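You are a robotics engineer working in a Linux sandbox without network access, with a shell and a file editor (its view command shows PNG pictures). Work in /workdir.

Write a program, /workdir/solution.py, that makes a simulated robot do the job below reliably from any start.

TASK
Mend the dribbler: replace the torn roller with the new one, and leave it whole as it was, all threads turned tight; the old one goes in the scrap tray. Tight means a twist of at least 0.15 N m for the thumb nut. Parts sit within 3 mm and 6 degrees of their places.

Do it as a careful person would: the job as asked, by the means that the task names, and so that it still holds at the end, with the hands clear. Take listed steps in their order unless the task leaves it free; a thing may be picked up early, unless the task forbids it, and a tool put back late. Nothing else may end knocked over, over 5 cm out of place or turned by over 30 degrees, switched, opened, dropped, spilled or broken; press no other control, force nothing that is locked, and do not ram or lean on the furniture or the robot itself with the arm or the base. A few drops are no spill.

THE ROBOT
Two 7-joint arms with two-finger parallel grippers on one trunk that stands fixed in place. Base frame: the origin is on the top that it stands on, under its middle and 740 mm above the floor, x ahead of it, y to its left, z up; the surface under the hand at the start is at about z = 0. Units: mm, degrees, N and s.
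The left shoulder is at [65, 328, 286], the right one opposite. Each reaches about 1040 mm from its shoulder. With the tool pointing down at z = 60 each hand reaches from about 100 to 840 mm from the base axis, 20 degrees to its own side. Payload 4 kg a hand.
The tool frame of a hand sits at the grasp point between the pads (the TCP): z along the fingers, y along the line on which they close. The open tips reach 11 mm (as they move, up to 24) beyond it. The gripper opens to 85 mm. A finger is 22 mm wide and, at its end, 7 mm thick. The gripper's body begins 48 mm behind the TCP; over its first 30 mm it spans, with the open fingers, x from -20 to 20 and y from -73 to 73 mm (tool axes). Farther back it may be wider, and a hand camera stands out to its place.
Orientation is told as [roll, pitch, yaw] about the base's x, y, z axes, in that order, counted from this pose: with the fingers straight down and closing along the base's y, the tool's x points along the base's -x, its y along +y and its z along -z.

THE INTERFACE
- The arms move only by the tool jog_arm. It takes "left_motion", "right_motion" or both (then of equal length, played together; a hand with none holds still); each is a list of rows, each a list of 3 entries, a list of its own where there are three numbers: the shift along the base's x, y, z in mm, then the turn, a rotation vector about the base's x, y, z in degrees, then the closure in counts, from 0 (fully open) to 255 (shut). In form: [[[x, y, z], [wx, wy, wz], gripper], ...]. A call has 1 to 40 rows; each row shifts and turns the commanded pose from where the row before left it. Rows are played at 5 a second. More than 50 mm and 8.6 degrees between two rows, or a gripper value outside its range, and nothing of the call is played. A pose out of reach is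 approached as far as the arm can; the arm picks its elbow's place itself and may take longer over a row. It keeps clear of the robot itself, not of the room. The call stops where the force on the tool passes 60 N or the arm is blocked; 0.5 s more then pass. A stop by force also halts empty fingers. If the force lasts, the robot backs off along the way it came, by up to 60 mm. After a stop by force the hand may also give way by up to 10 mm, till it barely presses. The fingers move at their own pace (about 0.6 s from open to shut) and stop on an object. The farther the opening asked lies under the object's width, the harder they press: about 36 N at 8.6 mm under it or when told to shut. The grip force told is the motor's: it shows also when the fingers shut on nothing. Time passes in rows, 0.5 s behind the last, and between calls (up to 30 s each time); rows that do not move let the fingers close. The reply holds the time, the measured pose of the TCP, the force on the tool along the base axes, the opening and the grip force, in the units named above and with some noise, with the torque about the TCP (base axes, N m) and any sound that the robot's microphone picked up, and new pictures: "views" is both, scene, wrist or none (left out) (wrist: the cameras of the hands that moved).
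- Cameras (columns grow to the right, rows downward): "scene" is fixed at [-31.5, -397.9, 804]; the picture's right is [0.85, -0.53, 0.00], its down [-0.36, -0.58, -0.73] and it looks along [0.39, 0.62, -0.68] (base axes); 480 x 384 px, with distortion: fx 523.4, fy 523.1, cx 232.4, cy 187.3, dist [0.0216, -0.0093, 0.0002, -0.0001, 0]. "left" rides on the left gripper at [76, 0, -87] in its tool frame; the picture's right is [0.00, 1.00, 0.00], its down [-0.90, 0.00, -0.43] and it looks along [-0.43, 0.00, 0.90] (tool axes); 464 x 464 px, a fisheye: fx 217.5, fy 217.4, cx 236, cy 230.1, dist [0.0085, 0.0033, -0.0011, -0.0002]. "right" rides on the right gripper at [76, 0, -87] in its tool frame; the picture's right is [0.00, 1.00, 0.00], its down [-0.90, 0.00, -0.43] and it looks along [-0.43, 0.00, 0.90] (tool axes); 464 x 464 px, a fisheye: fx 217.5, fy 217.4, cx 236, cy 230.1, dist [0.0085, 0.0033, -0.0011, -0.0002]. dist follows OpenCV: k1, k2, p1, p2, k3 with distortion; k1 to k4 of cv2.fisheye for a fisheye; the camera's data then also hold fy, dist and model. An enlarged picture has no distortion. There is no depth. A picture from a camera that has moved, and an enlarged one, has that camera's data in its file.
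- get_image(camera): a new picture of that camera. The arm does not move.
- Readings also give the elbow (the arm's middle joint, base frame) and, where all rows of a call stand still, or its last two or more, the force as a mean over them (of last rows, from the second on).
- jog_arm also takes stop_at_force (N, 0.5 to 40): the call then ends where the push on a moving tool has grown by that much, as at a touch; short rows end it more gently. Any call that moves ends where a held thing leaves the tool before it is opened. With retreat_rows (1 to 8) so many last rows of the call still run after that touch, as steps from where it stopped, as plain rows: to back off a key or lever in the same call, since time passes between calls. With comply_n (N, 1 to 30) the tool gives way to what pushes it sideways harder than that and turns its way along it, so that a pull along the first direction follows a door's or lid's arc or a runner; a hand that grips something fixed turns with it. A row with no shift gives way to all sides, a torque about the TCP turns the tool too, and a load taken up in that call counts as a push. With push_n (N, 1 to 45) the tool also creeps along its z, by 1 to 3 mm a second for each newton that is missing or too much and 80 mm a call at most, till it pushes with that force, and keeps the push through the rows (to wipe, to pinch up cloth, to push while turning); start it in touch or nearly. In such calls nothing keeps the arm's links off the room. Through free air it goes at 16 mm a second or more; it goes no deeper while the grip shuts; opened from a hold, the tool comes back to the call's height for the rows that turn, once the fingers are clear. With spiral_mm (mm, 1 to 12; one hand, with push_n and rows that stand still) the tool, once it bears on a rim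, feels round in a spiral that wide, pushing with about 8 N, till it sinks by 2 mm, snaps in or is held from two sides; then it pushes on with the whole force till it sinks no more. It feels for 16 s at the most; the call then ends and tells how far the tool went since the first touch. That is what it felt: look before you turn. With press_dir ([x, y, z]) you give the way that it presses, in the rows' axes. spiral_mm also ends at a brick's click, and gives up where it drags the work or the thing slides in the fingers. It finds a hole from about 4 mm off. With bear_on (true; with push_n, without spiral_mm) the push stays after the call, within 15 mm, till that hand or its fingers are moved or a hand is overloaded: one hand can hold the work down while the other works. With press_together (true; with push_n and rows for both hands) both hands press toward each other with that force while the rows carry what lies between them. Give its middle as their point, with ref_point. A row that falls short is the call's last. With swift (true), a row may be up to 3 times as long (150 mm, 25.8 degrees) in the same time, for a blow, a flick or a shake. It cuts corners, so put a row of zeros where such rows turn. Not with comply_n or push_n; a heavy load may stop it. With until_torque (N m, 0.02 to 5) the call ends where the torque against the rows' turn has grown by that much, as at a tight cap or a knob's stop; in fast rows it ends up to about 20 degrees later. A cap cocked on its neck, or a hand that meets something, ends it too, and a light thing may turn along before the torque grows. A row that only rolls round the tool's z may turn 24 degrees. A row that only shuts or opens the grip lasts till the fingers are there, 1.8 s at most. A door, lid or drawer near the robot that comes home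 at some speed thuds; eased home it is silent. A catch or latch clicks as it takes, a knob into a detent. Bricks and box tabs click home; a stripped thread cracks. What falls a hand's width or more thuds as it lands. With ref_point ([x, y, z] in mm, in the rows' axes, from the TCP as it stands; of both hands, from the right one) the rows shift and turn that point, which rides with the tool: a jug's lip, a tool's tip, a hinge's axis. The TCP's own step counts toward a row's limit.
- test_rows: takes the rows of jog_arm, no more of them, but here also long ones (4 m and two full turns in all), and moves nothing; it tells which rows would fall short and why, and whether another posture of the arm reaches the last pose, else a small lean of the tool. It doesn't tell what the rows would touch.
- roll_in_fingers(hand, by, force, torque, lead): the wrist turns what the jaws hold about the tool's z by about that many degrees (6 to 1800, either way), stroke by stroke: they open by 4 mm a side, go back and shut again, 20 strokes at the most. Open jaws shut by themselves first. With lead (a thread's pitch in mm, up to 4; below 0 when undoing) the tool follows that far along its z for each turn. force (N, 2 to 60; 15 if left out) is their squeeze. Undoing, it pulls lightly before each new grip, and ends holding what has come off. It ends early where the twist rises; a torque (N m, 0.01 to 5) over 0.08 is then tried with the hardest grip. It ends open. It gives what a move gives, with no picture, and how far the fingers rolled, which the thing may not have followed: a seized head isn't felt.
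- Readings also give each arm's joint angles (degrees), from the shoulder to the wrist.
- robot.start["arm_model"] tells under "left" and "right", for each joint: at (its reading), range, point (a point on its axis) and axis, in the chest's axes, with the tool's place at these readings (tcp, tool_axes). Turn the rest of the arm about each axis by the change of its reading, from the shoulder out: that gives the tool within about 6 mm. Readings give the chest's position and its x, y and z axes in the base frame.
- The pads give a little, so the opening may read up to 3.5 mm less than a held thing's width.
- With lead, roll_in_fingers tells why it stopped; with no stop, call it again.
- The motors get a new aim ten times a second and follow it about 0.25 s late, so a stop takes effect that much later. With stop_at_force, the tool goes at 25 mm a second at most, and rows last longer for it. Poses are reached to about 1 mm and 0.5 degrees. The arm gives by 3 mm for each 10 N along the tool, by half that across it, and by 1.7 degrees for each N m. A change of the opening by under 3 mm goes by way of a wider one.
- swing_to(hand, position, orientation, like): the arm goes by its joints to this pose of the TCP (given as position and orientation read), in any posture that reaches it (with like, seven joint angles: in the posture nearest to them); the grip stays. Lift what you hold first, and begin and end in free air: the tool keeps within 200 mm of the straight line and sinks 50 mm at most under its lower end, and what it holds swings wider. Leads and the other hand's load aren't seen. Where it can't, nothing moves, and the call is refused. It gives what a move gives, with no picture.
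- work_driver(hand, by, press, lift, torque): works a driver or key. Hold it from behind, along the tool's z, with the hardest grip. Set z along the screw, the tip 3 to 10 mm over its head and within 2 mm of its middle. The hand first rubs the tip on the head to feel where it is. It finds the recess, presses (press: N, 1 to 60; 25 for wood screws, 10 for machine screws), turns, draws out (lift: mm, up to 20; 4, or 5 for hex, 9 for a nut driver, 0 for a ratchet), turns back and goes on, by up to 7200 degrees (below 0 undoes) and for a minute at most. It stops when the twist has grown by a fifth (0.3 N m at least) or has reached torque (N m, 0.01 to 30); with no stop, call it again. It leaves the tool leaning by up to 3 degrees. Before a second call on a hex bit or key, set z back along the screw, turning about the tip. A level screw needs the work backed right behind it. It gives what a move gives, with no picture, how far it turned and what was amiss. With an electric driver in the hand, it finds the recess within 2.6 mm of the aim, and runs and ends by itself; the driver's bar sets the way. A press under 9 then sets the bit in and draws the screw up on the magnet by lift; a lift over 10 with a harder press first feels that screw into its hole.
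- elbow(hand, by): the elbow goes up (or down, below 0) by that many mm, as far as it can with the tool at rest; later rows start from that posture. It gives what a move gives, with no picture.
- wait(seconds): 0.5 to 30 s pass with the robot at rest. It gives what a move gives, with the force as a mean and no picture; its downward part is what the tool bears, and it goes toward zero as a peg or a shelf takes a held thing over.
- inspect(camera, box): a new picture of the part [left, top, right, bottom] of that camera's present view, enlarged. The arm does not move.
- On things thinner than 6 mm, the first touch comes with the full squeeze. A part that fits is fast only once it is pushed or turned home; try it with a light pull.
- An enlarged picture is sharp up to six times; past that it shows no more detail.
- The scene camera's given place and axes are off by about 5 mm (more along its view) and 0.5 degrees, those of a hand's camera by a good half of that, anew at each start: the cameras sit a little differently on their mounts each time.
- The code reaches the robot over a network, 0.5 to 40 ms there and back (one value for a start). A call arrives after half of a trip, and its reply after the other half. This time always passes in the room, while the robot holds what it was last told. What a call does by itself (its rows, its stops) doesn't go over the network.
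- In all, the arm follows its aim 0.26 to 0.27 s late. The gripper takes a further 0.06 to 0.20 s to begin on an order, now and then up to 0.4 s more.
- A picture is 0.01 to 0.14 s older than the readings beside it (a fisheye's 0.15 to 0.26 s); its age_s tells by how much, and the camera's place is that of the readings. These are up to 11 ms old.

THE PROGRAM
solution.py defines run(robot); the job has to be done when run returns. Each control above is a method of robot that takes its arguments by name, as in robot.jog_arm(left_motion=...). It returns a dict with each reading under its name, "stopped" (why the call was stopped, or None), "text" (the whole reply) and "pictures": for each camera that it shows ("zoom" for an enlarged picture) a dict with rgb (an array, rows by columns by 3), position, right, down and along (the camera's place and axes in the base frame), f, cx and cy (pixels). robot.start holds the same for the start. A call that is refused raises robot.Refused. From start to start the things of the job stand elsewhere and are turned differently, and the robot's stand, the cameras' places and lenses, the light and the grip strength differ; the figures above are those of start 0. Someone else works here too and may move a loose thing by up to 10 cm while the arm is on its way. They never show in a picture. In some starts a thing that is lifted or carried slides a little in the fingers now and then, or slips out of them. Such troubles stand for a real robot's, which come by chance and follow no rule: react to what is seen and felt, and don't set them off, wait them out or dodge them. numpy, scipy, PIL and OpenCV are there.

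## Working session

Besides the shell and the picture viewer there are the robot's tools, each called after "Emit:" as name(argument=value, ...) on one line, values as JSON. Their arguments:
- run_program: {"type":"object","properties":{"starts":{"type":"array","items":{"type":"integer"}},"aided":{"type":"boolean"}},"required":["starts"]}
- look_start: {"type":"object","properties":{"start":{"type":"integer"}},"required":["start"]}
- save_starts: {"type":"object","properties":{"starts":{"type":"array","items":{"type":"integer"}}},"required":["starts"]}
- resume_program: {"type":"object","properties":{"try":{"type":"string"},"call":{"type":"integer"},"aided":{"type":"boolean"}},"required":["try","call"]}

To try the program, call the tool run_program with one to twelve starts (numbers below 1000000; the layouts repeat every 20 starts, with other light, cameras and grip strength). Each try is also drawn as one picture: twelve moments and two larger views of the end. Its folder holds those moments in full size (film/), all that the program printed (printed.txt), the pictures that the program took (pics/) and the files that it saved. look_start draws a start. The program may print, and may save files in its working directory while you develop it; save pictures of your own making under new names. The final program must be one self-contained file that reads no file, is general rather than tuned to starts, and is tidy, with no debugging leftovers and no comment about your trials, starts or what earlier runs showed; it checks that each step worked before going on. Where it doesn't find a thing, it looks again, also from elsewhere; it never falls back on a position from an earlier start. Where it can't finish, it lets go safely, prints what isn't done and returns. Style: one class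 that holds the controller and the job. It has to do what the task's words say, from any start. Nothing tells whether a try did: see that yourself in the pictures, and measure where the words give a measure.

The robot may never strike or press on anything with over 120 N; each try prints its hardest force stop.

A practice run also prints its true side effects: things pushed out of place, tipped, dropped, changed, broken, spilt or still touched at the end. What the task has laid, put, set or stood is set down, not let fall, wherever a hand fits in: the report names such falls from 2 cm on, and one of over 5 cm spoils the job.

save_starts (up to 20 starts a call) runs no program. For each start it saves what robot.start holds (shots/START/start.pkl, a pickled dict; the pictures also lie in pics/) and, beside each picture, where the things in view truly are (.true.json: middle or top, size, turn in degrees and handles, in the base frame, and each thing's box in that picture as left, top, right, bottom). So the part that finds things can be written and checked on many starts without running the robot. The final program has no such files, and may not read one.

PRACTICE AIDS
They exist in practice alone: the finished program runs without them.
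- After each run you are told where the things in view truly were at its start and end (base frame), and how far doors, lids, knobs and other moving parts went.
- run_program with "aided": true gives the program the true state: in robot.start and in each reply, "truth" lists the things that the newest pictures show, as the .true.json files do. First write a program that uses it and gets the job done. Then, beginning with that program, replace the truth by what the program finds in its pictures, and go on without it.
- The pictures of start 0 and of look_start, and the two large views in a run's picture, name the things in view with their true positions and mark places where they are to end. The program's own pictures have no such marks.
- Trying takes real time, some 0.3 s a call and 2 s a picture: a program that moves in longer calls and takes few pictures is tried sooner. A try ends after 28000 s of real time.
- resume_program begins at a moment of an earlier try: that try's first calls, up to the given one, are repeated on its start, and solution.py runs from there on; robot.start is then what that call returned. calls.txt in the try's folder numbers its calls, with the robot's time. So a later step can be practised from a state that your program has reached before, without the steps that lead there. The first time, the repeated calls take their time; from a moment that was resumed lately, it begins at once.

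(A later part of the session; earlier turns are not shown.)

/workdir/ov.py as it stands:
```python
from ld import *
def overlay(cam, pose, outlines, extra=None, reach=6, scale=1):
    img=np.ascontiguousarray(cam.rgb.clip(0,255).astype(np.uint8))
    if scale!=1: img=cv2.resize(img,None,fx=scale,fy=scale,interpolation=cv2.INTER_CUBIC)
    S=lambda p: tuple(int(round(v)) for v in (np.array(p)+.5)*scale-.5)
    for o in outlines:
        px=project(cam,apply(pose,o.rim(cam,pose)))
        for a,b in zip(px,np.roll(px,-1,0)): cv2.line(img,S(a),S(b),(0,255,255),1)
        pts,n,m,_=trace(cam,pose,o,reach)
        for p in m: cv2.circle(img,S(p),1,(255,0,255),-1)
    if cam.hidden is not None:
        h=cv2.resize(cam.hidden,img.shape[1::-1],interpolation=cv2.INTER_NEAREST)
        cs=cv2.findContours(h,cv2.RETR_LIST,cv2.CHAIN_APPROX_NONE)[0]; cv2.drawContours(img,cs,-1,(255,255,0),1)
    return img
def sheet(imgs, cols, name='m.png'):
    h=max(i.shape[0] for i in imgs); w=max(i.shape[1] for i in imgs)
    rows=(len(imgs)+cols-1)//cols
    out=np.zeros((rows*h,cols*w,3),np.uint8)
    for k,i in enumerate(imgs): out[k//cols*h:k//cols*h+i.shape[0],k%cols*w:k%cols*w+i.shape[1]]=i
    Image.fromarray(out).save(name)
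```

```bash
cd /workdir && grep -v ' fit \[' runs/020_start16/log.txt | awk '/#276 /{f=1} f' | cut -c1-280 | head -70; echo ------; grep -v ' fit \[' runs/020_start10/log.txt | awk '/#140 /{f=1} f' | cut -c1-280 | head -70
```

```text
    #276 510 13r  [371.2, 53.8, 109.7] [0.0, -0.3, -8.7] F [-0.06, -0.14, -0.04] M [-0.01, 0.0, 0.0] w 38.7 j7 115.0 ez 621 
    #277 512 1r  [371.2, 53.8, 109.6] [0.0, -0.3, -8.7] F [0.03, 0.06, 0.2] M [-0.02, -0.02, -0.01] w 0.0 j7 115.0 ez 619 
 !! Trying again: the thumb nut slipped out of the fingers.
 > change_to right
 > screw_on .
  > put_nut_on .
   > fetch thumb nut [372.14  53.98  55.  ] [0.   0.   0.06] None
    > find thumb nut [372.14  53.98  55.  ] [0.   0.   0.06]
     > survey 40 -50 0
      #278 513 2r  [371.0, 55.0, 118.6] [0.0, -0.3, -8.7] F [-0.5, 0.1, -0.3] M [-0.03, 0.0, -0.03] w 0.0 j7 114.9 ez 624 
      #279 514 6r  [398.6, 49.8, 328.3] [0.3, 0.1, -0.2] F [-0.1, -1.3, 0.7] M [0.0, -0.02, 0.04] w 84.9 j7 127.9 ez 656 
      #280 get_image {'camera': 'right'}
     > spot_part . thumb nut [372.14  53.98  55.  ] [0.   0.   0.06]
      = [476.53  61.73   0.  ] [  0.   0. 180.]
     > change_to right
     = [476.53  61.73   0.  ] [  0.   0. 180.]
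    > plan_grasp thumb nut [476.53  61.73   0.  ] [  0.   0. 180.] None
     = [476.53  61.73  27.5 ] [0. 0. 0.] 36
    > pick_up thumb nut [476.53  61.73   0.  ] [  0.   0. 180.] None
     > plan_grasp thumb nut [476.53  61.73   0.  ] [  0.   0. 180.] None
      = [476.53  61.73  27.5 ] [0. 0. 0.] 36
     > locate thumb nut . [476.53  61.73 107.5 ] [0. 0. 0.]
      #281 518 7r  [476.6, 117.4, 119.3] [0.0, 0.4, 0.3] F [-0.5, -0.6, 0.3] M [0.0, -0.01, -0.04] w 35.8 j7 129.0 ez 550 
      #282 519 2r  [476.5, 117.5, 119.8] [0.1, 0.3, 0.3] F [0.41, 0.11, -0.12] M [0.01, 0.01, -0.01] w 35.8 j7 129.0 ez 552 
      #283 inspect {'camera': 'right', 'box': [123, 173, 213, 263]}
      #284 520 3r  [476.8, 60.9, 110.1] [0.1, 0.3, -0.1] F [-0.4, 0.1, 1.1] M [-0.01, -0.03, -0.02] w 35.8 j7 132.5 ez 578 
      #285 521 2r  [476.7, 61.2, 109.6] [0.0, 0.4, -0.1] F [0.29, -0.21, 0.02] M [0.01, 0.02, 0.01] w 35.8 j7 132.4 ez 575 
      #286 inspect {'camera': 'right', 'box': [190, 177, 280, 267]}
      = [477.4   63.24  15.12] [  0.35   0.65 177.86]
         TRUTH thumb nut [478.0, 63.0, 7.0] -153.0 180
         TRUTH thumb nut [461.0, -16.0, 7.0] -85.0 0
     > plan_grasp thumb nut [477.4   63.24  15.12] [  0.35   0.65 177.86] None
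      = [475.68  66.34  28.14] [  0. -25. -60.] 36
     #287 526 10r  [461.6, 92.4, 91.5] [-0.1, -25.2, -59.9] F [0.0, -0.4, -0.2] M [0.03, -0.02, 0.03] w 35.8 j7 63.0 ez 510 
     #288 527 2r  [468.4, 81.0, 66.8] [0.0, -25.1, -59.9] F [-0.6, -0.2, 0.3] M [0.02, -0.02, 0.01] w 35.8 j7 63.7 ez 501 
     #289 528 2r  [468.3, 81.0, 66.7] [0.0, -25.1, -59.9] F [-0.14, -0.24, -0.06] M [-0.02, -0.01, 0.04] w 35.8 j7 63.7 ez 501 
     #290 inspect {'camera': 'right', 'box': [190, 185, 280, 275]}
     > take thumb nut [477.4   63.24  15.12] [  0.35   0.65 177.86] [475.68  66.34  28.14] [  0. -25. -60.]
      #291 530 9r {'stop_at_force': 4} [476.6, 66.3, 27.9] [-0.1, -25.1, -59.9] F [-0.5, 0.1, -1.0] M [0.01, -0.02, 0.01] w 35.8 j7 63.3 ez 491 
      #292 532 1r  [476.4, 66.5, 29.2] [-0.1, -25.1, -59.9] F [-0.36, -0.02, -0.05] M [-0.03, -0.03, -0.05] w 23.8 j7 63.3 ez 491 
      #293 533 5r {'stop_at_force': 15} [477.2, 66.1, 53.0] [-0.1, -25.1, -59.9] F [0.5, -0.2, -0.3] M [0.0, -0.01, 0.02] w 23.8 j7 63.9 ez 503 
   > park
    > free_place
     = [426.78 223.78  22.3 ] [  0.91  60.   165.  ]
    > carry [426.78 223.78  22.3 ] [  0.91  60.   165.  ]
     #294 542 24r  [428.6, 224.7, 68.3] [0.6, 60.1, 164.7] F [0.4, 0.0, 0.0] M [-0.02, 0.02, 0.01] w 23.8 j7 -98.6 ez 349 
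    #295 543 2r  [428.5, 224.8, 68.5] [0.6, 60.0, 164.7] F [-0.22, -0.26, -0.25] M [0.01, 0.0, -0.03] w 23.8 j7 -98.6 ez 349 
    #296 inspect {'camera': 'right', 'box': [191, 272, 284, 365]}
    > lay [426.78 223.78  22.3 ] [  0.91  60.   165.  ]
     #297 544 3r  [427.7, 224.9, 40.5] [0.6, 60.0, 164.7] F [-0.3, 0.1, -0.3] M [-0.01, 0.02, -0.01] w 23.8 j7 -100.4 ez 329 
     #298 547 12r {'stop_at_force': 3.0} [428.3, 225.0, 21.6] [0.6, 60.1, 164.7] F [-0.4, -0.2, 1.0] M [0.02, -0.02, 0.04] w 23.8 j7 -101.6 ez 314 stopped in row 11 (right hand): the force on the tool changed by as much as was asked; the commanded pose now 
     #299 548 1r  [427.5, 224.4, 21.3] [0.6, 60.1, 164.7] F [0.28, 0.05, 0.23] M [0.01, 0.0, 0.01] w 36.7 j7 -101.7 ez 313 
     #300 549 4r  [418.6, 226.1, 27.7] [0.6, 60.1, 164.7] F [-1.0, 0.2, 0.9] M [0.0, 0.0, 0.02] w 36.7 j7 -101.7 ez 319 
        >> right hand out of reach, approached as far as the arm can: row 1 (row 1: the arm would meet the robot's body; short by 4.0 mm and 0.0 degrees)
     #301 550 3r  [418.6, 226.5, 27.7] [0.6, 60.1, 164.7] F [0.3, 0.3, -0.5] M [-0.01, 0.03, -0.02] w 36.7 j7 -101.7 ez 319 
        >> right hand out of reach, approached as far as the arm can: row 1 (row 1: the arm would meet the robot's body; short by 17.0 mm and 0.0 degrees)
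     #302 550 3r  [418.6, 226.4, 27.6] [0.6, 60.1, 164.7] F [-0.7, 0.1, 0.4] M [0.03, 0.01, 0.03] w 36.7 j7 -101.7 ez 319 
        >> right hand out of reach, approached as far as the arm can: row 1 (row 1: the arm would meet the robot's body; short by 17.0 mm and 0.0 degrees)
 !! Trying again: the hand did not get to [391. 236.  44.].
 > change_to right
 > screw_on .
  > put_nut_on .
   > fetch thumb nut [372.14  53.98  55.  ] [0.   0.   0.06] None
    > find thumb nut [372.14  53.98  55.  ] [0.   0.   0.06]
     > survey 40 -50 0
      #303 552 5r  [418.6, 226.0, 90.4] [0.5, 60.0, 164.6] F [0.1, -0.5, -0.4] M [0.02, 0.02, 0.03] w 36.7 j7 -97.9 ez 365 
         >> right hand out of reach, approached as far as the arm can: row 3 (row 3: the arm would meet the other arm; short by 5.0 mm and 0.0 degrees)
      #304 552 3r  [418.5, 226.1, 90.5] [0.6, 60.1, 164.7] F [0.0, -0.5, 0.4] M [-0.04, -0.03, -0.01] w 36.7 j7 -97.9 ez 365 
         >> right hand out of reach, approached as far as the arm can: row 1 (row 1: the arm would meet the other arm; short by 15.0 mm and 0.0 degrees)
      #305 555 3r  [419.5, 226.0, 104.0] [0.6, 60.1, 164.7] F [-0.3, 0.0, 0.3] M [0.0, 0.02, -0.01] w 36.7 j7 -123.3 ez 454 
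------
   #140 305 10r  [375.0, 39.7, 105.7] [-0.1, -0.3, -89.6] F [0.03, -0.19, -0.13] M [0.0, -0.01, 0.02] w 32.8 j7 54.0 ez 618 
   #141 306 1r  [375.0, 39.7, 105.6] [-0.1, -0.3, -89.6] F [0.02, -0.24, -0.08] M [0.0, -0.01, 0.02] w 0.0 j7 54.0 ez 620 
 !! Trying again: the torn roller slipped out of the fingers.
 > change_to right
 > scrap_torn_roller
  > survey 40 -50 0
   #142 307 2r  [374.7, 39.2, 115.7] [-0.1, -0.2, -89.7] F [-1.0, -0.3, 0.2] M [0.0, -0.02, -0.01] w 0.0 j7 53.6 ez 622 
   #143 310 13r  [400.2, 47.8, 328.9] [0.1, 0.0, 0.0] F [0.4, 0.9, -0.3] M [0.01, -0.04, 0.01] w 85.1 j7 132.3 ez 660 
   #144 get_image {'camera': 'right'}
  #145 314 13r  [348.7, 99.0, 115.0] [0.1, -0.1, -89.8] F [0.3, 0.8, 0.1] M [0.03, 0.02, 0.0] w 32.4 j7 46.6 ez 607 
  > take torn roller [349.02 100.01  40.  ] [  0.     0.   -89.96] [349.02 100.01  57.  ] [  0.     0.   -89.96]
   #146 317 12r {'stop_at_force': 4} [348.2, 99.2, 57.1] [0.1, -0.1, -90.2] F [-0.8, -0.6, -0.3] M [-0.01, -0.01, 0.01] w 32.4 j7 48.1 ez 582 
   #147 318 1r  [348.5, 102.7, 61.3] [0.0, 0.5, -90.0] F [-1.27, 2.13, 3.66] M [0.02, 0.05, -0.03] w 0.0 j7 48.4 ez 584 
   #148 320 1r  [348.4, 102.7, 61.3] [0.0, 0.5, -90.1] F [-0.07, 0.06, 0.18] M [-0.04, 0.05, -0.01] w 31.9 j7 48.3 ez 584 
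   #149 321 2r  [347.9, 98.5, 87.3] [0.1, 0.1, -90.0] F [0.6, 0.2, 0.2] M [0.02, -0.03, 0.0] w 31.9 j7 47.3 ez 599 
  > fetch torn roller [360.02 100.02   0.  ] [0.   0.   0.04]
   > find torn roller [360.02 100.02   0.  ] [0.   0.   0.04]
    > survey 40 -50 0
     #150 322 3r  [348.0, 99.6, 115.9] [0.1, 0.1, -90.0] F [-0.6, 0.6, 0.2] M [-0.02, 0.01, 0.0] w 31.9 j7 46.2 ez 606 
     #151 325 13r  [400.0, 49.9, 330.0] [0.3, 0.1, 0.0] F [-0.5, -0.2, -0.1] M [0.0, 0.02, 0.01] w 85.1 j7 132.4 ez 662 
     #152 get_image {'camera': 'right'}
    > spot_part . torn roller [360.02 100.02   0.  ] [0.   0.   0.04]
    > survey 40 -190 0
     #153 327 5r  [400.7, -91.0, 328.8] [0.2, 0.1, -0.1] F [-0.5, 0.1, 0.2] M [0.01, 0.0, 0.04] w 85.1 j7 145.5 ez 693 
     #154 get_image {'camera': 'right'}
    > spot_part . torn roller [360.02 100.02   0.  ] [0.   0.   0.04]
    > survey -30 -50 180
     #155 333 24r  [328.1, 51.1, 330.1] [0.1, 0.0, -179.9] F [0.5, 0.1, 0.7] M [0.02, -0.01, 0.0] w 85.1 j7 -44.8 ez 671 
     #156 get_image {'camera': 'right'}
    > spot_part . torn roller [360.02 100.02   0.  ] [0.   0.   0.04]
    > survey -50 60 0
     #157 339 24r  [308.1, 160.5, 328.5] [0.0, 0.1, 0.3] F [-0.4, -0.7, 0.1] M [-0.01, -0.01, 0.02] w 85.1 j7 113.7 ez 634 
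     #158 get_image {'camera': 'right'}
    > spot_part . torn roller [360.02 100.02   0.  ] [0.   0.   0.04]
     = [  91.54 -298.49    9.  ] [  0.     0.   122.47]
    > change_to right
    = [  91.54 -298.49    9.  ] [  0.     0.   122.47]
   > plan_grasp torn roller [  91.54 -298.49    9.  ] [  0.     0.   122.47] None
    = [  98.75 -293.9    26.53] [-26.     0.   -57.53] 26
   > change_to left
    > stand_aside
     #159 345 18r  [260.7, -254.0, 398.6] [-0.1, 0.2, -41.3] F [0.2, -0.2, -0.4] M [0.01, 0.01, 0.03] w 85.1 j7 114.0 ez 695 
   > pick_up torn roller [  91.54 -298.49    9.  ] [  0.     0.   122.47]
    > look_down_on torn roller [  91.54 -298.49    9.  ] [  0.     0.   122.47]
     #160 353 17r  [90.5, -224.1, 302.7] [-0.2, 0.1, 93.8] F [-0.1, -0.1, -0.6] M [0.04, 0.01, -0.03] w 85.1 j7 -13.2 ez 619 
     #161 get_image {'camera': 'left'}
     > spot_part . torn roller [  91.54 -298.49    9.  ] [  0.     0.   122.47]
      = [ 392.97 -132.86    9.  ] [ 0.  0. 90.]
     = [ 392.97 -132.86    9.  ] [ 0.  0. 90.]
    > plan_grasp torn roller [ 392.97 -132.86    9.  ] [ 0.  0. 90.] None
     = [ 390.26 -132.86   28.31] [-8.  0. 90.] 26
    > locate torn roller . [ 390.26 -132.86  108.31] [-8.  0. 90.]
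     #162 358 9r  [161.5, -196.8, 243.6] [-1.9, 0.2, 92.8] F [-0.2, -0.6, 0.0] M [0.03, -0.01, 0.01] w 31.9 j7 28.2 ez 612 
        >> left hand out of reach, approached as far as the arm can: row 3 (row 3: the arm would meet the other arm; short by 31.0 mm and 1.0 degrees)
     #163 359 13r  [161.0, -197.1, 243.9] [-2.0, 0.2, 92.8] F [0.1, -0.3, -0.4] M [0.05, -0.02, -0.01] w 31.9 j7 28.1 ez 610 
        >> left hand out of reach, approached as far as the arm can: row 1 (row 1: the arm would meet the other arm; short by 19.0 mm and 1.0 degrees)
     #164 359 13r  [161.0, -197.1, 243.8] [-2.0, 0.2, 92.8] F [0.1, -0.8, 0.1] M [0.01, 0.0, -0.02] w 31.9 j7 28.1 ez 610 
        >> left hand out of reach, approached as far as the arm can: row 1 (row 1: the arm would meet the other arm; short by 20.0 mm and 1.0 degrees)
 !! Trying again: the hand did not get to [ 336. -133.  101.].
 > change_to right
  > stand_aside
   #165 360 6r  [161.0, -197.1, 243.8] [-2.0, 0.2, 92.8] F [0.0, -0.2, -0.2] M [-0.01, 0.0, -0.01] w 31.9 j7 28.1 ez 610 
      >> left hand out of reach, approached as far as the arm can: row 1 (row 1: the arm would meet the other arm; short by 32.0 mm and 0.0 degrees)
   #166 361 9r  [161.0, -197.1, 243.8] [-2.0, 0.2, 92.8] F [-0.5, 0.4, -0.9] M [0.0, 0.02, 0.01] w 31.9 j7 28.1 ez 610 
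      >> left hand out of reach, approached as far as the arm can: row 1 (row 1: the arm would meet the other arm; short by 19.0 mm and 0.0 degrees)
   #167 362 9r  [161.0, -197.1, 243.8] [-2.0, 0.2, 92.8] F [-0.1, 0.9, 0.3] M [-0.01, -0.01, -0.03] w 31.9 j7 28.1 ez 610 
      >> left hand out of reach, approached as far as the arm can: row 1 (row 1: the arm would meet the other arm; short by 20.0 mm and 0.0 degrees)
 !! Trying again: the hand did not get to [ 161. -197.  400.].
 > change_to right
  > stand_aside
```

```bash
cd /workdir && cat t27.py; cat ld.py; grep -v ' fit \[' runs/020_start7/log.txt | awk '/#222 /{f=1} f' | cut -c1-240 | head -40; grep -n "INJECT\|DROPS\|Trying" runs/020_start7/log.txt; echo; grep -v ' fit \[' runs/020_start0/log.txt | awk '/#137 /{f=1} f' | cut -c1-240 | head -70
```

```text
from ov import *
import sys
ims=[]
for a in sys.argv[1:]:
    if '_' in a: D=load(a); continue
    n=int(a)
    k=min(D,key=lambda k:abs(k-n)); im=np.ascontiguousarray(D[k][0].rgb.astype(np.uint8)); cv2.putText(im,str(k),(5,20),0,.7,(255,255,255),2); ims.append(cv2.resize(im,(380,380),interpolation=cv2.INTER_AREA))
sheet(ims,4)
from main import *
import pickle,glob
from PIL import Image
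np.set_printoptions(precision=2,suppress=True,linewidth=190)
def load(run):
    p=pickle.load(open(f'runs/{run}/pics.pkl','rb'))
    fs=sorted(f for f in glob.glob(f'runs/{run}/pics/*.png') if '/000_' not in f)
    fs.sort(key=lambda f:int(f.split('/')[-1].split('_')[0]))
    out={}
    for (n,c,s),f in zip(p,fs[-len(p):] if len(fs)>len(p) else fs):
        cam=SimpleNamespace(**c); cam.rgb=np.array(Image.open(f).convert('RGB'),np.float32); cam.file=f
        if cam.hidden is not None: cam.hidden=np.unpackbits(cam.hidden)[:cam.rgb.shape[0]*cam.rgb.shape[1]].reshape(cam.rgb.shape[:2])
        out[n]=(cam,SimpleNamespace(**s))
    return out
    #222 437 2r  [200.3, 39.3, 106.1] [-0.2, 0.4, 179.6] F [-0.4, -0.4, -0.2] M [0.0, 0.01, 0.02] w 46.2 j7 -73.2 ez 659 
    #223 438 2r  [200.4, 39.5, 78.1] [0.2, 0.8, 179.6] F [0.7, 0.4, 0.1] M [0.0, 0.0, 0.01] w 46.2 j7 -74.3 ez 647 
    #224 439 2r  [200.5, 39.7, 78.4] [0.1, 0.8, 179.6] F [-0.08, -0.04, 0.21] M [-0.03, 0.03, 0.02] w 46.2 j7 -74.3 ez 647 
    #225 inspect {'camera': 'right', 'box': [142, 146, 321, 326]}
    > take bridge [200.72  39.89   1.02] [-0.09 -0.41 -0.16] [200.47  39.95  36.02] [  0.09   0.41 179.84]
     #226 441 9r {'stop_at_force': 4} [201.1, 39.7, 36.4] [0.2, 0.8, 179.6] F [-0.1, 0.3, 0.3] M [0.01, -0.02, -0.03] w 46.2 j7 -74.7 ez 624 
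     #227 443 1r  [200.9, 39.7, 36.3] [0.2, 0.8, 180.0] F [0.06, 0.25, 0.26] M [0.01, 0.0, 0.02] w 30.0 j7 -74.4 ez 623 
     #228 444 5r {'stop_at_force': 15} [200.8, 40.1, 61.2] [0.2, 0.8, 180.0] F [0.4, -0.3, -0.7] M [-0.01, 0.03, -0.01] w 30.0 j7 -74.0 ez 638 
  > bring_over [360.01  99.87  46.  ] [0. 0. 0.] 28
   > carry [360.45  99.93  81.28] [   0.11    0.39 -179.83]
    !! INJECTED drop of bridge row 11 of 13
    #229 448 16r  [360.8, 100.4, 113.7] [0.3, 0.4, -180.0] F [0.05, -0.12, 0.17] M [-0.01, 0.0, 0.03] w 44.0 j7 -59.4 ez 608 
    #230 449 1r  [360.8, 100.4, 113.7] [0.3, 0.4, -180.0] F [0.0, 0.07, 0.13] M [-0.01, 0.02, 0.0] w 0.0 j7 -59.4 ez 608 
 !! Trying again: the bridge slipped out of the fingers.
 > change_to right
 > seat_bridge
  > fetch bridge [360.01  99.87  46.  ] [0. 0. 0.] [360.01  99.87  46.  ] [0. 0. 0.]
   > find bridge [360.01  99.87  46.  ] [0. 0. 0.]
    > survey 40 -50 0
     #231 455 24r  [399.5, 50.0, 329.7] [0.0, 0.1, 0.3] F [1.0, -0.8, 0.1] M [-0.02, 0.02, -0.03] w 85.2 j7 111.8 ez 627 
     #232 get_image {'camera': 'right'}
    > spot_part . bridge [360.01  99.87  46.  ] [0. 0. 0.]
     = [309.32  68.76   0.  ] [   0.      0.   -138.81]
    > change_to right
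    = [309.32  68.76   0.  ] [   0.      0.   -138.81]
   > plan_grasp bridge [309.32  68.76   0.  ] [   0.      0.   -138.81] [360.01  99.87  46.  ] [0. 0. 0.]
    = [309.32  68.76  35.  ] [   0.      0.   -138.81] 46
   > pick_up bridge [309.32  68.76   0.  ] [   0.      0.   -138.81] [360.01  99.87  46.  ] [0. 0. 0.]
    > plan_grasp bridge [309.32  68.76   0.  ] [   0.      0.   -138.81] [360.01  99.87  46.  ] [0. 0. 0.]
     = [309.32  68.76  35.  ] [   0.      0.   -138.81] 46
    > locate bridge . [309.32  68.76 115.  ] [   0.      0.   -138.81]
     #233 460 19r  [346.3, 26.4, 115.4] [-0.2, 0.0, -138.7] F [0.1, 0.1, -0.6] M [-0.04, 0.01, 0.0] w 46.5 j7 -20.1 ez 636 
     #234 461 2r  [346.6, 26.5, 115.6] [-0.2, 0.0, -138.6] F [0.1, -0.1, 0.01] M [0.0, 0.01, 0.01] w 46.5 j7 -20.0 ez 634 
     #235 inspect {'camera': 'right', 'box': [67, 149, 253, 334]}
     #236 463 3r  [309.9, 67.8, 116.0] [-0.1, 0.0, -138.6] F [0.4, 0.3, 0.8] M [-0.01, -0.04, -0.01] w 46.5 j7 -26.4 ez 633 
     #237 464 2r  [309.9, 67.7, 115.9] [-0.2, 0.0, -138.6] F [0.06, 0.44, 0.01] M [0.0, -0.01, 0.0] w 46.5 j7 -26.4 ez 633 
     #238 inspect {'camera': 'right', 'box': [135, 141, 335, 342]}
 !! Traceback (most recent call last):
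  File "solution.py", line 1485, in run
    m.mend()
1: !! DROPS {('torn roller', 1): 4, ('bridge', 2): -2}
201:   !! INJECTED drop of torn roller row 7 of 19
204: !! Trying again: the torn roller slipped out of the fingers.
395:    !! INJECTED drop of bridge row 11 of 13
398: !! Trying again: the bridge slipped out of the fingers.

   #137 get_image {'camera': 'right'}
  #138 300 13r  [346.8, 101.3, 116.3] [-0.1, -0.1, -89.8] F [-0.2, 0.0, 0.8] M [-0.01, -0.03, 0.02] w 32.4 j7 33.2 ez 614 
  > take torn roller [349.07  99.97  40.  ] [  0.     0.   -90.03] [349.07  99.97  57.  ] [  0.     0.   -90.03]
   #139 303 12r {'stop_at_force': 4} [347.6, 100.9, 56.5] [-0.1, -0.2, -89.7] F [0.9, 0.0, -0.1] M [-0.02, -0.03, 0.05] w 32.4 j7 33.0 ez 584 
   #140 304 1r  [348.6, 100.7, 57.6] [0.0, -0.1, -90.2] F [1.37, -0.15, 0.06] M [0.06, -0.03, -0.07] w 18.0 j7 32.7 ez 585 
   #141 306 5r {'stop_at_force': 15} [347.6, 101.5, 82.2] [-0.1, -0.2, -90.0] F [-0.3, -0.3, -0.9] M [0.0, 0.0, 0.01] w 18.0 j7 32.7 ez 596 
  > carry [ 443.59 -133.74   30.6 ] [  0.    -0.1  -90.17]
   !! INJECTED drop of torn roller row 11 of 19
   #142 310 16r  [410.7, -54.6, 70.3] [0.0, -0.1, -90.0] F [-0.18, -0.12, -0.12] M [-0.02, 0.02, 0.01] w 32.5 j7 50.5 ez 625 
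   #143 310 1r  [410.8, -54.6, 70.3] [0.0, -0.1, -90.0] F [0.06, 0.04, -0.29] M [-0.04, 0.0, 0.03] w 18.0 j7 50.4 ez 625 
   #144 312 6r  [443.3, -133.7, 69.6] [0.2, 0.1, -90.0] F [-0.7, 2.2, 4.5] M [0.05, 0.02, 0.0] w 18.0 j7 60.4 ez 629 
  #145 313 2r  [443.3, -133.7, 69.4] [0.1, 0.1, -90.0] F [0.26, 1.78, 4.91] M [0.05, 0.01, 0.03] w 18.0 j7 60.4 ez 629 
  #146 inspect {'camera': 'right', 'box': [126, 112, 350, 336]}
 !! Trying again: the scrap tray has moved.
 > scrap_torn_roller
  > survey 40 -50 0
   #147 315 3r  [441.7, -133.6, 113.7] [-0.1, -0.1, -90.0] F [0.1, 0.6, -0.7] M [0.0, 0.0, 0.01] w 18.0 j7 60.3 ez 649 
   #148 318 13r  [400.1, 49.9, 330.0] [-0.3, 0.0, -0.3] F [0.1, 0.3, 0.3] M [0.0, 0.02, 0.0] w 18.0 j7 121.6 ez 650 
   #149 get_image {'camera': 'right'}
  > survey 40 -190 0
   #150 320 5r  [399.4, -92.1, 329.3] [-0.1, -0.2, -0.3] F [0.8, 0.7, 0.0] M [0.0, 0.04, 0.01] w 18.0 j7 136.9 ez 689 
   #151 get_image {'camera': 'right'}
  > survey -30 -50 180
   #152 325 24r  [330.8, 49.9, 329.5] [0.0, -0.3, -179.9] F [-0.4, -0.1, 0.3] M [-0.03, 0.04, 0.01] w 18.0 j7 -53.7 ez 674 
   #153 get_image {'camera': 'right'}
  > measure_load
   #154 327 2r  [330.7, 50.0, 329.7] [0.0, -0.3, -179.9] F [0.29, -0.14, -0.44] M [-0.01, 0.0, 0.0] w 18.0 j7 -53.7 ez 674 
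   #155 inspect {'camera': 'right', 'box': [145, 158, 332, 345]}
   > park
    > free_place
     = [420.73 -70.    26.6 ] [  0.   -0.1 180. ]
    > carry [420.73 -70.    26.6 ] [  0.   -0.1 180. ]
     #156 334 22r  [422.3, -69.6, 146.7] [0.0, -0.3, -179.9] F [0.3, 1.3, 0.6] M [-0.01, 0.0, 0.01] w 18.0 j7 -34.0 ez 652 
    #157 335 2r  [422.3, -69.4, 146.9] [0.0, -0.3, -179.9] F [-0.33, -0.2, -0.47] M [0.0, 0.01, 0.03] w 18.0 j7 -34.0 ez 652 
    #158 inspect {'camera': 'right', 'box': [189, 149, 285, 245]}
    > free_place
     = [540.73 -50.    26.6 ] [   0.     -0.1  -179.98]
    > carry [540.73 -50.    26.6 ] [   0.     -0.1  -179.98]
     #159 340 13r  [543.5, -50.4, 148.0] [0.0, -0.3, -179.9] F [0.9, 0.1, 0.2] M [-0.01, 0.0, -0.03] w 18.0 j7 -28.3 ez 601 
    #160 341 2r  [543.5, -50.3, 148.2] [0.0, -0.3, -179.9] F [-0.26, 0.19, -0.24] M [-0.01, -0.01, 0.0] w 18.0 j7 -28.3 ez 601 
    #161 inspect {'camera': 'right', 'box': [188, 150, 284, 245]}
    > lay [540.73 -50.    26.6 ] [   0.     -0.1  -179.98]
     #162 342 2r  [543.3, -49.5, 129.7] [-0.1, -0.3, -179.9] F [0.1, 0.5, -0.1] M [0.0, -0.01, 0.02] w 18.0 j7 -28.3 ez 594 
     #163 350 40r {'stop_at_force': 3.0} [542.4, -49.7, 39.0] [0.0, -0.4, -179.9] F [-0.6, -0.3, -1.0] M [-0.04, 0.04, 0.03] w 16.1 j7 -28.1 ez 556 stopped in row 38 (right hand): the force on the tool changed by as much as was asked; the c
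     #164 351 1r  [542.3, -49.6, 39.0] [0.0, -0.4, -179.9] F [-0.17, 0.03, -0.06] M [0.0, 0.01, 0.02] w 32.2 j7 -28.1 ez 556 
     #165 352 4r  [542.6, -50.0, 84.8] [0.0, -0.3, -179.9] F [0.4, 0.9, 0.1] M [-0.03, -0.01, 0.02] w 32.2 j7 -28.2 ez 576 
 !! Trying again: the torn roller did not lie as it should in the fingers.
 > change_to right
 > scrap_torn_roller
  > survey 40 -50 0
   #166 354 3r  [543.0, -49.5, 114.8] [-0.1, -0.2, -179.9] F [0.5, -0.4, 0.3] M [0.03, 0.02, -0.02] w 32.2 j7 -28.3 ez 590 
   #167 359 24r  [399.7, 49.4, 329.9] [0.1, 0.0, -0.3] F [0.0, 0.3, -0.7] M [-0.01, 0.02, 0.0] w 85.5 j7 114.9 ez 637 
   #168 get_image {'camera': 'right'}
  #169 362 13r  [349.7, 99.2, 116.6] [-0.2, 0.0, -90.2] F [-0.3, -1.1, -0.9] M [0.0, 0.0, -0.02] w 31.8 j7 22.3 ez 606 
  > take torn roller [349.07  99.97  40.  ] [  0.     0.   -90.03] [349.07  99.97  57.  ] [  0.     0.   -90.03]
   #170 365 12r {'stop_at_force': 4} [349.1, 100.1, 56.6] [-0.2, 0.0, -90.1] F [-0.1, -0.1, 0.3] M [-0.01, -0.03, 0.0] w 31.8 j7 20.8 ez 578 
   #171 367 1r  [349.0, 100.1, 56.6] [-0.2, 0.0, -90.1] F [-0.18, -0.02, -0.13] M [-0.02, 0.02, 0.0] w 0.1 j7 20.7 ez 578 
   #172 368 1r  [349.0, 100.1, 56.6] [-0.2, 0.0, -90.1] F [0.16, 0.04, 0.01] M [-0.03, 0.02, -0.01] w 31.9 j7 20.7 ez 578 
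   #173 369 2r  [349.9, 99.9, 87.1] [0.0, 0.3, -90.1] F [0.0, -0.4, 1.1] M [-0.01, -0.02, -0.02] w 31.9 j7 21.5 ez 593 
  > fetch torn roller [360.07  99.97   0.  ] [ 0.    0.   -0.03]
   > find torn roller [360.07  99.97   0.  ] [ 0.    0.   -0.03]
    > survey 40 -50 0
     #174 370 3r  [350.2, 99.6, 116.2] [0.0, 0.2, -90.1] F [-0.4, -1.1, -1.0] M [-0.02, -0.02, 0.03] w 31.9 j7 22.3 ez 609 
     #175 373 13r  [399.5, 48.6, 329.7] [0.2, 0.2, 0.1] F [0.0, 0.5, -0.4] M [-0.01, 0.01, -0.01] w 85.3 j7 115.2 ez 638 
     #176 get_image {'camera': 'right'}
    > spot_part . torn roller [360.07  99.97   0.  ] [ 0.    0.   -0.03]
    > survey 40 -190 0
     #177 375 5r  [399.8, -91.1, 330.4] [0.1, 0.1, -0.1] F [-0.1, -0.7, 0.0] M [0.02, 0.04, -0.01] w 85.3 j7 129.8 ez 681 
     #178 get_image {'camera': 'right'}
    > spot_part . torn roller [360.07  99.97   0.  ] [ 0.    0.   -0.03]
```

```bash
cd /workdir && grep -v ' fit \[' runs/020_start12/log.txt | grep -n '#[0-9]* [0-9]* [0-9]*r' | awk '/#23[0-9] /{f=1} f' | sed -e 's/F \[.*\] w/w/' | cut -c1-170 | head -70
```

```text
382:    #231 460 12r  [402.4, -161.2, 108.4] [0.0, 0.1, 114.1] w 38.1 j7 -98.6 ez 664 
383:    #232 461 1r  [402.4, -161.2, 108.4] [0.0, 0.1, 114.1] w 0.0 j7 -98.6 ez 664 
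391:      #233 462 2r  [402.4, -160.8, 119.3] [0.0, 0.1, 114.1] w 0.0 j7 -99.6 ez 666 
392:      #234 465 10r  [423.8, -140.8, 329.5] [0.0, 0.0, 48.2] w 85.3 j7 -158.5 ez 694 
404:      #236 469 9r  [293.4, -47.4, 117.9] [0.1, -0.1, 105.5] w 35.5 j7 -133.4 ez 668 
405:      #237 470 2r  [293.8, -47.6, 118.2] [0.0, -0.1, 105.4] w 35.5 j7 -133.3 ez 670 
407:      #239 472 3r  [240.2, -62.2, 117.3] [0.0, -0.1, 105.4] w 35.5 j7 -138.8 ez 679 
408:      #240 473 2r  [240.4, -62.2, 117.0] [0.1, -0.1, 105.4] w 35.5 j7 -138.7 ez 679 
415:     #242 475 2r  [239.7, -60.4, 96.8] [0.1, 0.0, 105.4] w 35.5 j7 -140.1 ez 673 
416:     #243 476 2r  [240.5, -60.3, 68.9] [0.2, 0.0, 104.9] w 35.5 j7 -141.7 ez 660 
417:     #244 477 2r  [240.6, -60.2, 69.2] [0.1, -0.1, 104.9] w 35.5 j7 -141.7 ez 659 
420:      #246 479 9r {'stop_at_force': 4} [240.2, -60.1, 25.6] [0.2, 0.0, 104.9] w 35.5 j7 -143.1 ez 638 
421:      #247 480 1r  [240.9, -59.9, 26.5] [-0.3, 0.1, 104.9] w 23.3 j7 -143.5 ez 638 
422:      #248 482 5r {'stop_at_force': 15} [240.5, -58.9, 51.4] [-0.3, 0.1, 104.9] w 23.3 j7 -145.8 ez 652 
424:    #249 482 2r  [240.7, -59.5, 51.5] [-0.3, 0.1, 104.9] w 23.3 j7 -145.7 ez 651 
430:    #251 486 14r  [402.7, -159.0, 105.6] [-0.4, 0.0, 87.4] w 23.3 j7 -124.9 ez 663 
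431:   #252 487 2r  [402.0, -158.5, 99.1] [0.1, 0.0, 87.4] w 23.3 j7 -124.7 ez 657 
432:   #253 490 12r {'stop_at_force': 3.0} [401.7, -158.2, 86.1] [0.2, 0.0, 87.5] w 23.3 j7 -124.9 ez 653 stopped in row 11 (right hand): the force on the tool changed by
433:   #254 491 1r  [401.6, -158.2, 86.0] [0.2, 0.0, 87.4] w 31.4 j7 -124.9 ez 653 
436:    #255 492 3r  [402.6, -158.3, 119.5] [-0.1, -0.1, 87.5] w 31.4 j7 -123.8 ez 664 
437:    #256 496 16r  [402.2, -158.7, 120.8] [-0.2, 0.1, -152.3] w 31.4 j7 -26.5 ez 647 
438:    #257 497 0r {'hand': 'right', 'by': 300} [402.2, -158.7, 120.8] [-0.2, 0.1, -152.4] w 31.4 j7 -13.0 ez 663 
440:    #258 499 6r {'stop_at_force': 4} [402.4, -158.1, 95.0] [-0.2, 0.1, -152.4] w 31.4 j7 -14.7 ez 650 
441:   #259 502 10r  [402.1, -158.2, 87.8] [-0.1, 0.2, -32.4] w 31.4 j7 64.1 ez 545 
442:   #260 503 1r  [401.9, -158.3, 87.7] [-0.1, 0.2, -32.5] w 23.3 j7 64.1 ez 545 
443:   #261 507 13r {'until_torque': 0.15} [401.5, -158.4, 86.7] [-0.2, 0.0, 87.3] w 23.3 j7 -64.9 ez 570 
444:   #262 508 4r  [401.5, -158.5, 86.7] [-0.1, -0.1, 87.2] w 23.3 j7 -65.0 ez 572 
445:   #263 509 1r  [401.5, -158.5, 86.7] [-0.1, -0.1, 87.2] w 23.3 j7 -64.9 ez 574 
446:  #264 513 16r  [402.4, -158.7, 86.7] [-0.2, 0.1, -32.5] w 31.3 j7 66.3 ez 556 
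447:  #265 514 1r  [402.5, -158.6, 86.8] [-0.2, 0.1, -32.5] w 23.0 j7 66.3 ez 556 
448:  #266 518 13r {'until_torque': 0.15} [401.7, -157.7, 86.3] [-0.2, -0.5, 87.4] w 23.0 j7 -63.8 ez 572 
449:  #267 522 16r  [402.1, -158.7, 87.0] [0.1, -0.2, -32.7] w 31.2 j7 65.8 ez 561 
450:  #268 523 1r  [402.1, -158.7, 87.1] [0.1, -0.2, -32.7] w 23.2 j7 65.8 ez 563 
451:  #269 527 13r {'until_torque': 0.15} [401.5, -157.9, 86.3] [-0.2, -0.4, 87.3] w 23.2 j7 -63.6 ez 569 
452:  #270 531 16r  [401.9, -158.2, 86.2] [0.1, 0.1, -32.4] w 31.5 j7 66.6 ez 562 
453:  #271 532 1r  [401.8, -158.4, 86.4] [0.0, 0.0, -32.4] w 23.2 j7 66.6 ez 563 
454:  #272 536 13r {'until_torque': 0.15} [401.4, -158.1, 85.5] [-0.2, -0.2, 87.4] w 23.2 j7 -62.3 ez 559 
455:  #273 540 16r  [401.4, -158.3, 86.0] [0.0, 0.0, -32.5] w 31.2 j7 67.7 ez 570 
456:  #274 542 1r  [401.4, -158.2, 85.8] [0.0, 0.0, -32.5] w 23.6 j7 67.6 ez 570 
457:  #275 545 13r {'until_torque': 0.15} [401.4, -158.4, 85.1] [-0.2, -0.1, 87.3] w 23.6 j7 -65.3 ez 575 
458:  #276 550 16r  [401.4, -158.0, 85.4] [-0.1, 0.0, -32.7] w 30.9 j7 64.8 ez 552 
459:  #277 550 1r  [401.4, -158.1, 85.5] [-0.1, 0.0, -32.6] w 23.2 j7 64.8 ez 552 
460:  #278 554 13r {'until_torque': 0.15} [401.7, -158.4, 84.7] [-0.2, 0.0, 86.9] w 23.2 j7 -65.5 ez 573 
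461:  #279 559 16r  [402.0, -158.4, 84.1] [-0.1, 0.1, -32.3] w 31.0 j7 65.2 ez 552 
462:  #280 560 1r  [402.1, -158.3, 84.2] [0.0, 0.1, -32.3] w 23.1 j7 65.2 ez 552 
463:  #281 564 13r {'until_torque': 0.15} [401.8, -158.2, 83.4] [-0.2, -0.1, 87.1] w 23.1 j7 -64.9 ez 572 
464:  #282 568 16r  [401.9, -157.9, 83.8] [0.0, 0.0, -32.7] w 31.1 j7 66.9 ez 565 
465:  #283 569 1r  [401.7, -158.2, 83.9] [-0.1, 0.0, -32.7] w 23.4 j7 66.9 ez 564 
466:  #284 573 13r {'until_torque': 0.15} [401.8, -158.7, 83.2] [-0.3, -0.1, 87.1] w 23.4 j7 -65.3 ez 575 
467:  #285 577 16r  [400.9, -157.7, 83.6] [-0.1, -0.1, -32.5] w 30.9 j7 68.0 ez 573 
468:  #286 578 1r  [401.0, -157.6, 83.6] [-0.1, -0.2, -32.5] w 23.2 j7 68.0 ez 574 
469:  #287 582 13r {'until_torque': 0.15} [401.5, -159.0, 82.9] [-0.3, -0.2, 87.1] w 23.2 j7 -63.0 ez 563 
470:  #288 587 16r  [401.7, -158.3, 82.5] [0.0, 0.0, -32.6] w 31.4 j7 66.5 ez 565 
471:  #289 588 1r  [401.9, -158.3, 82.7] [0.1, 0.0, -32.5] w 23.3 j7 66.7 ez 565 
472:  #290 589 13r {'until_torque': 0.15} [401.7, -158.0, 82.0] [-0.1, 0.2, -54.8] w 23.3 j7 54.7 ez 603 stopped in row 4 (right hand): the torque grew by the amount aske
474:   #291 591 7r  [402.1, -158.6, 82.5] [-0.4, 0.0, -112.3] w 31.2 j7 31.1 ez 653 
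475:   #292 592 1r  [401.8, -158.6, 82.5] [-0.5, 0.0, -112.4] w 23.5 j7 31.1 ez 647 
476:   #293 593 2r  [401.8, -158.6, 82.4] [-0.3, 0.1, -114.9] w 23.1 j7 29.0 ez 651 
477:   #294 594 2r  [401.8, -158.5, 82.4] [-0.3, 0.1, -117.7] w 23.1 j7 26.9 ez 649 
478:   #295 595 2r  [401.8, -158.4, 82.4] [-0.3, 0.1, -120.7] w 23.1 j7 24.6 ez 650 
479:   #296 596 2r  [401.7, -158.5, 82.4] [-0.3, 0.1, -123.7] w 23.7 j7 22.3 ez 648 
480:   #297 597 2r  [401.8, -158.4, 82.4] [-0.3, 0.1, -126.5] w 23.7 j7 20.2 ez 652 
481:   #298 598 2r  [401.9, -158.3, 82.4] [-0.2, 0.2, -129.8] w 23.7 j7 17.6 ez 653 
484:   #299 599 1r  [401.9, -158.4, 82.4] [-0.2, 0.2, -130.4] w 31.5 j7 17.2 ez 653 
485:   #300 600 3r  [401.9, -158.0, 102.4] [-0.2, 0.2, -130.4] w 31.5 j7 17.7 ez 660 
486:   #301 601 1r  [401.8, -158.4, 102.2] [-0.1, 0.0, -130.1] w 0.0 j7 17.6 ez 661 
487:   #302 603 10r {'stop_at_force': 3.0} [401.1, -158.8, 92.9] [-0.1, -0.1, -130.1] w 0.0 j7 17.3 ez 654 stopped in row 10 (right hand): the force on the tool changed b
488:   #303 604 3r  [401.2, -157.2, 117.2] [0.0, 0.1, -130.6] w 0.0 j7 17.3 ez 664 
496:      #304 610 24r  [425.2, -141.9, 328.7] [-0.2, -0.2, 47.9] w 85.0 j7 -152.3 ez 694 
508:      #306 614 9r  [269.9, 5.8, 117.8] [0.0, 0.1, 105.3] w 36.4 j7 -126.7 ez 663 
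```

```bash
cd /workdir && grep -v ' fit \[' runs/020_start12/log.txt | awk '/#304 /{f=1} /#331 /{exit} f' | sed -e 's/F \[.*\] w/w/' | cut -c1-200; sed -n 322,330p runs/020_start12/calls.txt | cut -c1-300; python3 t27.py 020_start7 232 235 238 020_start9 163 167 171 020_start10 144 152 156 158 161
```

```text
      #304 610 24r  [425.2, -141.9, 328.7] [-0.2, -0.2, 47.9] w 85.0 j7 -152.3 ez 694 
      #305 get_image {'camera': 'right'}
     > spot_part . thumb nut [336.59 -93.12  55.  ] [ 0.    0.   44.94]
      = [323.1   20.17   0.  ] [ 0.  0. 90.]
     > change_to right
     = [323.1   20.17   0.  ] [ 0.  0. 90.]
    > plan_grasp thumb nut [323.1   20.17   0.  ] [ 0.  0. 90.] None
     = [323.1   20.17  27.5 ] [  0.   0. 105.] 36
    > pick_up thumb nut [323.1   20.17   0.  ] [ 0.  0. 90.] None
     > plan_grasp thumb nut [323.1   20.17   0.  ] [ 0.  0. 90.] None
      = [323.1   20.17  27.5 ] [  0.   0. 105.] 36
     > locate thumb nut . [323.1   20.17 107.5 ] [  0.   0. 105.]
      #306 614 9r  [269.9, 5.8, 117.8] [0.0, 0.1, 105.3] w 36.4 j7 -126.7 ez 663 
      #307 615 2r  [270.3, 5.7, 118.3] [-0.1, 0.0, 105.2] w 36.4 j7 -126.7 ez 659 
      #308 inspect {'camera': 'right', 'box': [120, 161, 210, 251]}
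      #309 616 3r  [324.1, 20.2, 106.5] [0.0, 0.0, 105.1] w 36.4 j7 -121.3 ez 643 
      #310 617 2r  [324.1, 20.3, 106.4] [-0.1, 0.0, 105.2] w 36.4 j7 -121.3 ez 643 
      #311 inspect {'camera': 'right', 'box': [193, 164, 283, 254]}
      = [317.52  12.92  13.61] [ 6.8  88.46 52.59]
         TRUTH thumb nut [402.0, -158.0, 62.0] -80.0 0
         TRUTH thumb nut [322.0, 18.0, 12.0] -44.0 90
     > plan_grasp thumb nut [317.52  12.92  13.61] [ 6.8  88.46 52.59] None
      = [326.59  22.24  31.91] [   0.    -12.5  -134.21] 36
     #312 631 17r  [338.7, 32.8, 100.2] [0.0, -12.4, -134.3] w 36.4 j7 -20.2 ez 589 
     #313 632 2r  [333.2, 27.8, 73.8] [0.0, -12.4, -134.3] w 36.4 j7 -21.1 ez 579 
     #314 633 2r  [333.4, 27.9, 73.8] [0.0, -12.4, -134.4] w 36.4 j7 -21.1 ez 579 
     #315 inspect {'camera': 'right', 'box': [187, 192, 277, 282]}
     > take thumb nut [317.52  12.92  13.61] [ 6.8  88.46 52.59] [326.59  22.24  31.91] [   0.    -12.5  -134.21]
      #316 635 9r {'stop_at_force': 4} [327.8, 22.2, 31.4] [0.1, -12.4, -134.3] w 35.9 j7 -22.3 ez 561 
      #317 636 1r  [327.8, 22.2, 31.4] [0.1, -12.4, -134.3] w 23.6 j7 -22.3 ez 561 
      #318 638 5r {'stop_at_force': 15} [327.5, 22.1, 57.0] [0.0, -12.4, -134.3] w 23.6 j7 -21.6 ez 576 
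   > park
    > free_place
     = [409.19 -38.87  21.89] [ -0.14  60.   -44.21]
    > carry [409.19 -38.87  21.89] [ -0.14  60.   -44.21]
     #319 644 18r  [410.0, -39.7, 59.8] [-0.1, 60.0, -44.3] w 22.9 j7 91.3 ez 258 
    #320 645 2r  [409.8, -39.7, 59.8] [-0.3, 60.0, -44.4] w 22.9 j7 91.3 ez 261 
    #321 inspect {'camera': 'right', 'box': [185, 264, 283, 362]}
    > lay [409.19 -38.87  21.89] [ -0.14  60.   -44.21]
     #322 646 2r  [408.9, -39.7, 40.2] [-0.3, 60.0, -44.4] w 22.9 j7 92.6 ez 249 
     #323 648 12r {'stop_at_force': 3.0} [409.6, -39.6, 21.5] [-0.2, 60.0, -44.4] w 22.9 j7 94.1 ez 235 stopped in row 10 (right hand): the force on the tool changed by as much as was asked; the comma
     #324 650 1r  [409.6, -39.6, 21.4] [-0.2, 60.0, -44.4] w 36.3 j7 94.1 ez 235 
     #325 651 4r  [437.3, -67.8, 43.9] [-0.2, 60.0, -44.4] w 36.3 j7 96.1 ez 255 
   > fetch thumb nut [336.59 -93.12  55.  ] [ 0.    0.   44.94] None
    > find thumb nut [336.59 -93.12  55.  ] [ 0.    0.   44.94]
     > survey 40 -50 0
      #326 653 5r  [436.8, -67.3, 119.8] [-0.2, 60.0, -44.4] w 36.3 j7 91.2 ez 298 
      #327 656 0r {'hand': 'right', 'by': 300} [436.8, -67.2, 119.6] [-0.2, 60.0, -44.3] w 36.3 j7 140.6 ez 498 
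         >> right hand out of reach, approached as far as the arm can: row 1
      #328 664 36r  [423.6, -140.2, 329.3] [-0.1, -0.1, 48.0] w 85.2 j7 15.9 ez 694 
      #329 664 0r {'hand': 'right', 'by': 300} [423.7, -140.0, 329.3] [-0.1, -0.1, 48.1] w 85.2 j7 16.0 ez 694 
         >> right hand out of reach, approached as far as the arm can: row 1
      #330 get_image {'camera': 'right'}
     > spot_part . thumb nut [336.59 -93.12  55.  ] [ 0.    0.   44.94]
      = [400.36 -30.66   0.  ] [ 0.  0. 90.]
     > change_to right
     = [400.36 -30.66   0.  ] [ 0.  0. 90.]
    > plan_grasp thumb nut [400.36 -30.66   0.  ] [ 0.  0. 90.] None
     = [400.36 -30.66  27.5 ] [ 0.  0. 90.] 36
    > pick_up thumb nut [400.36 -30.66   0.  ] [ 0.  0. 90.] None
     > plan_grasp thumb nut [400.36 -30.66   0.  ] [ 0.  0. 90.] None
      = [400.36 -30.66  27.5 ] [ 0.  0. 90.] 36
     > locate thumb nut . [400.36 -30.66 107.5 ] [ 0.  0. 90.]
322 645.6 s jog_arm
323 648.2 s jog_arm
324 649.6 s jog_arm
325 651.0 s jog_arm
326 652.6 s jog_arm
327 655.8 s elbow
328 663.6 s jog_arm
329 664.5 s elbow
330 664.5 s get_image
```

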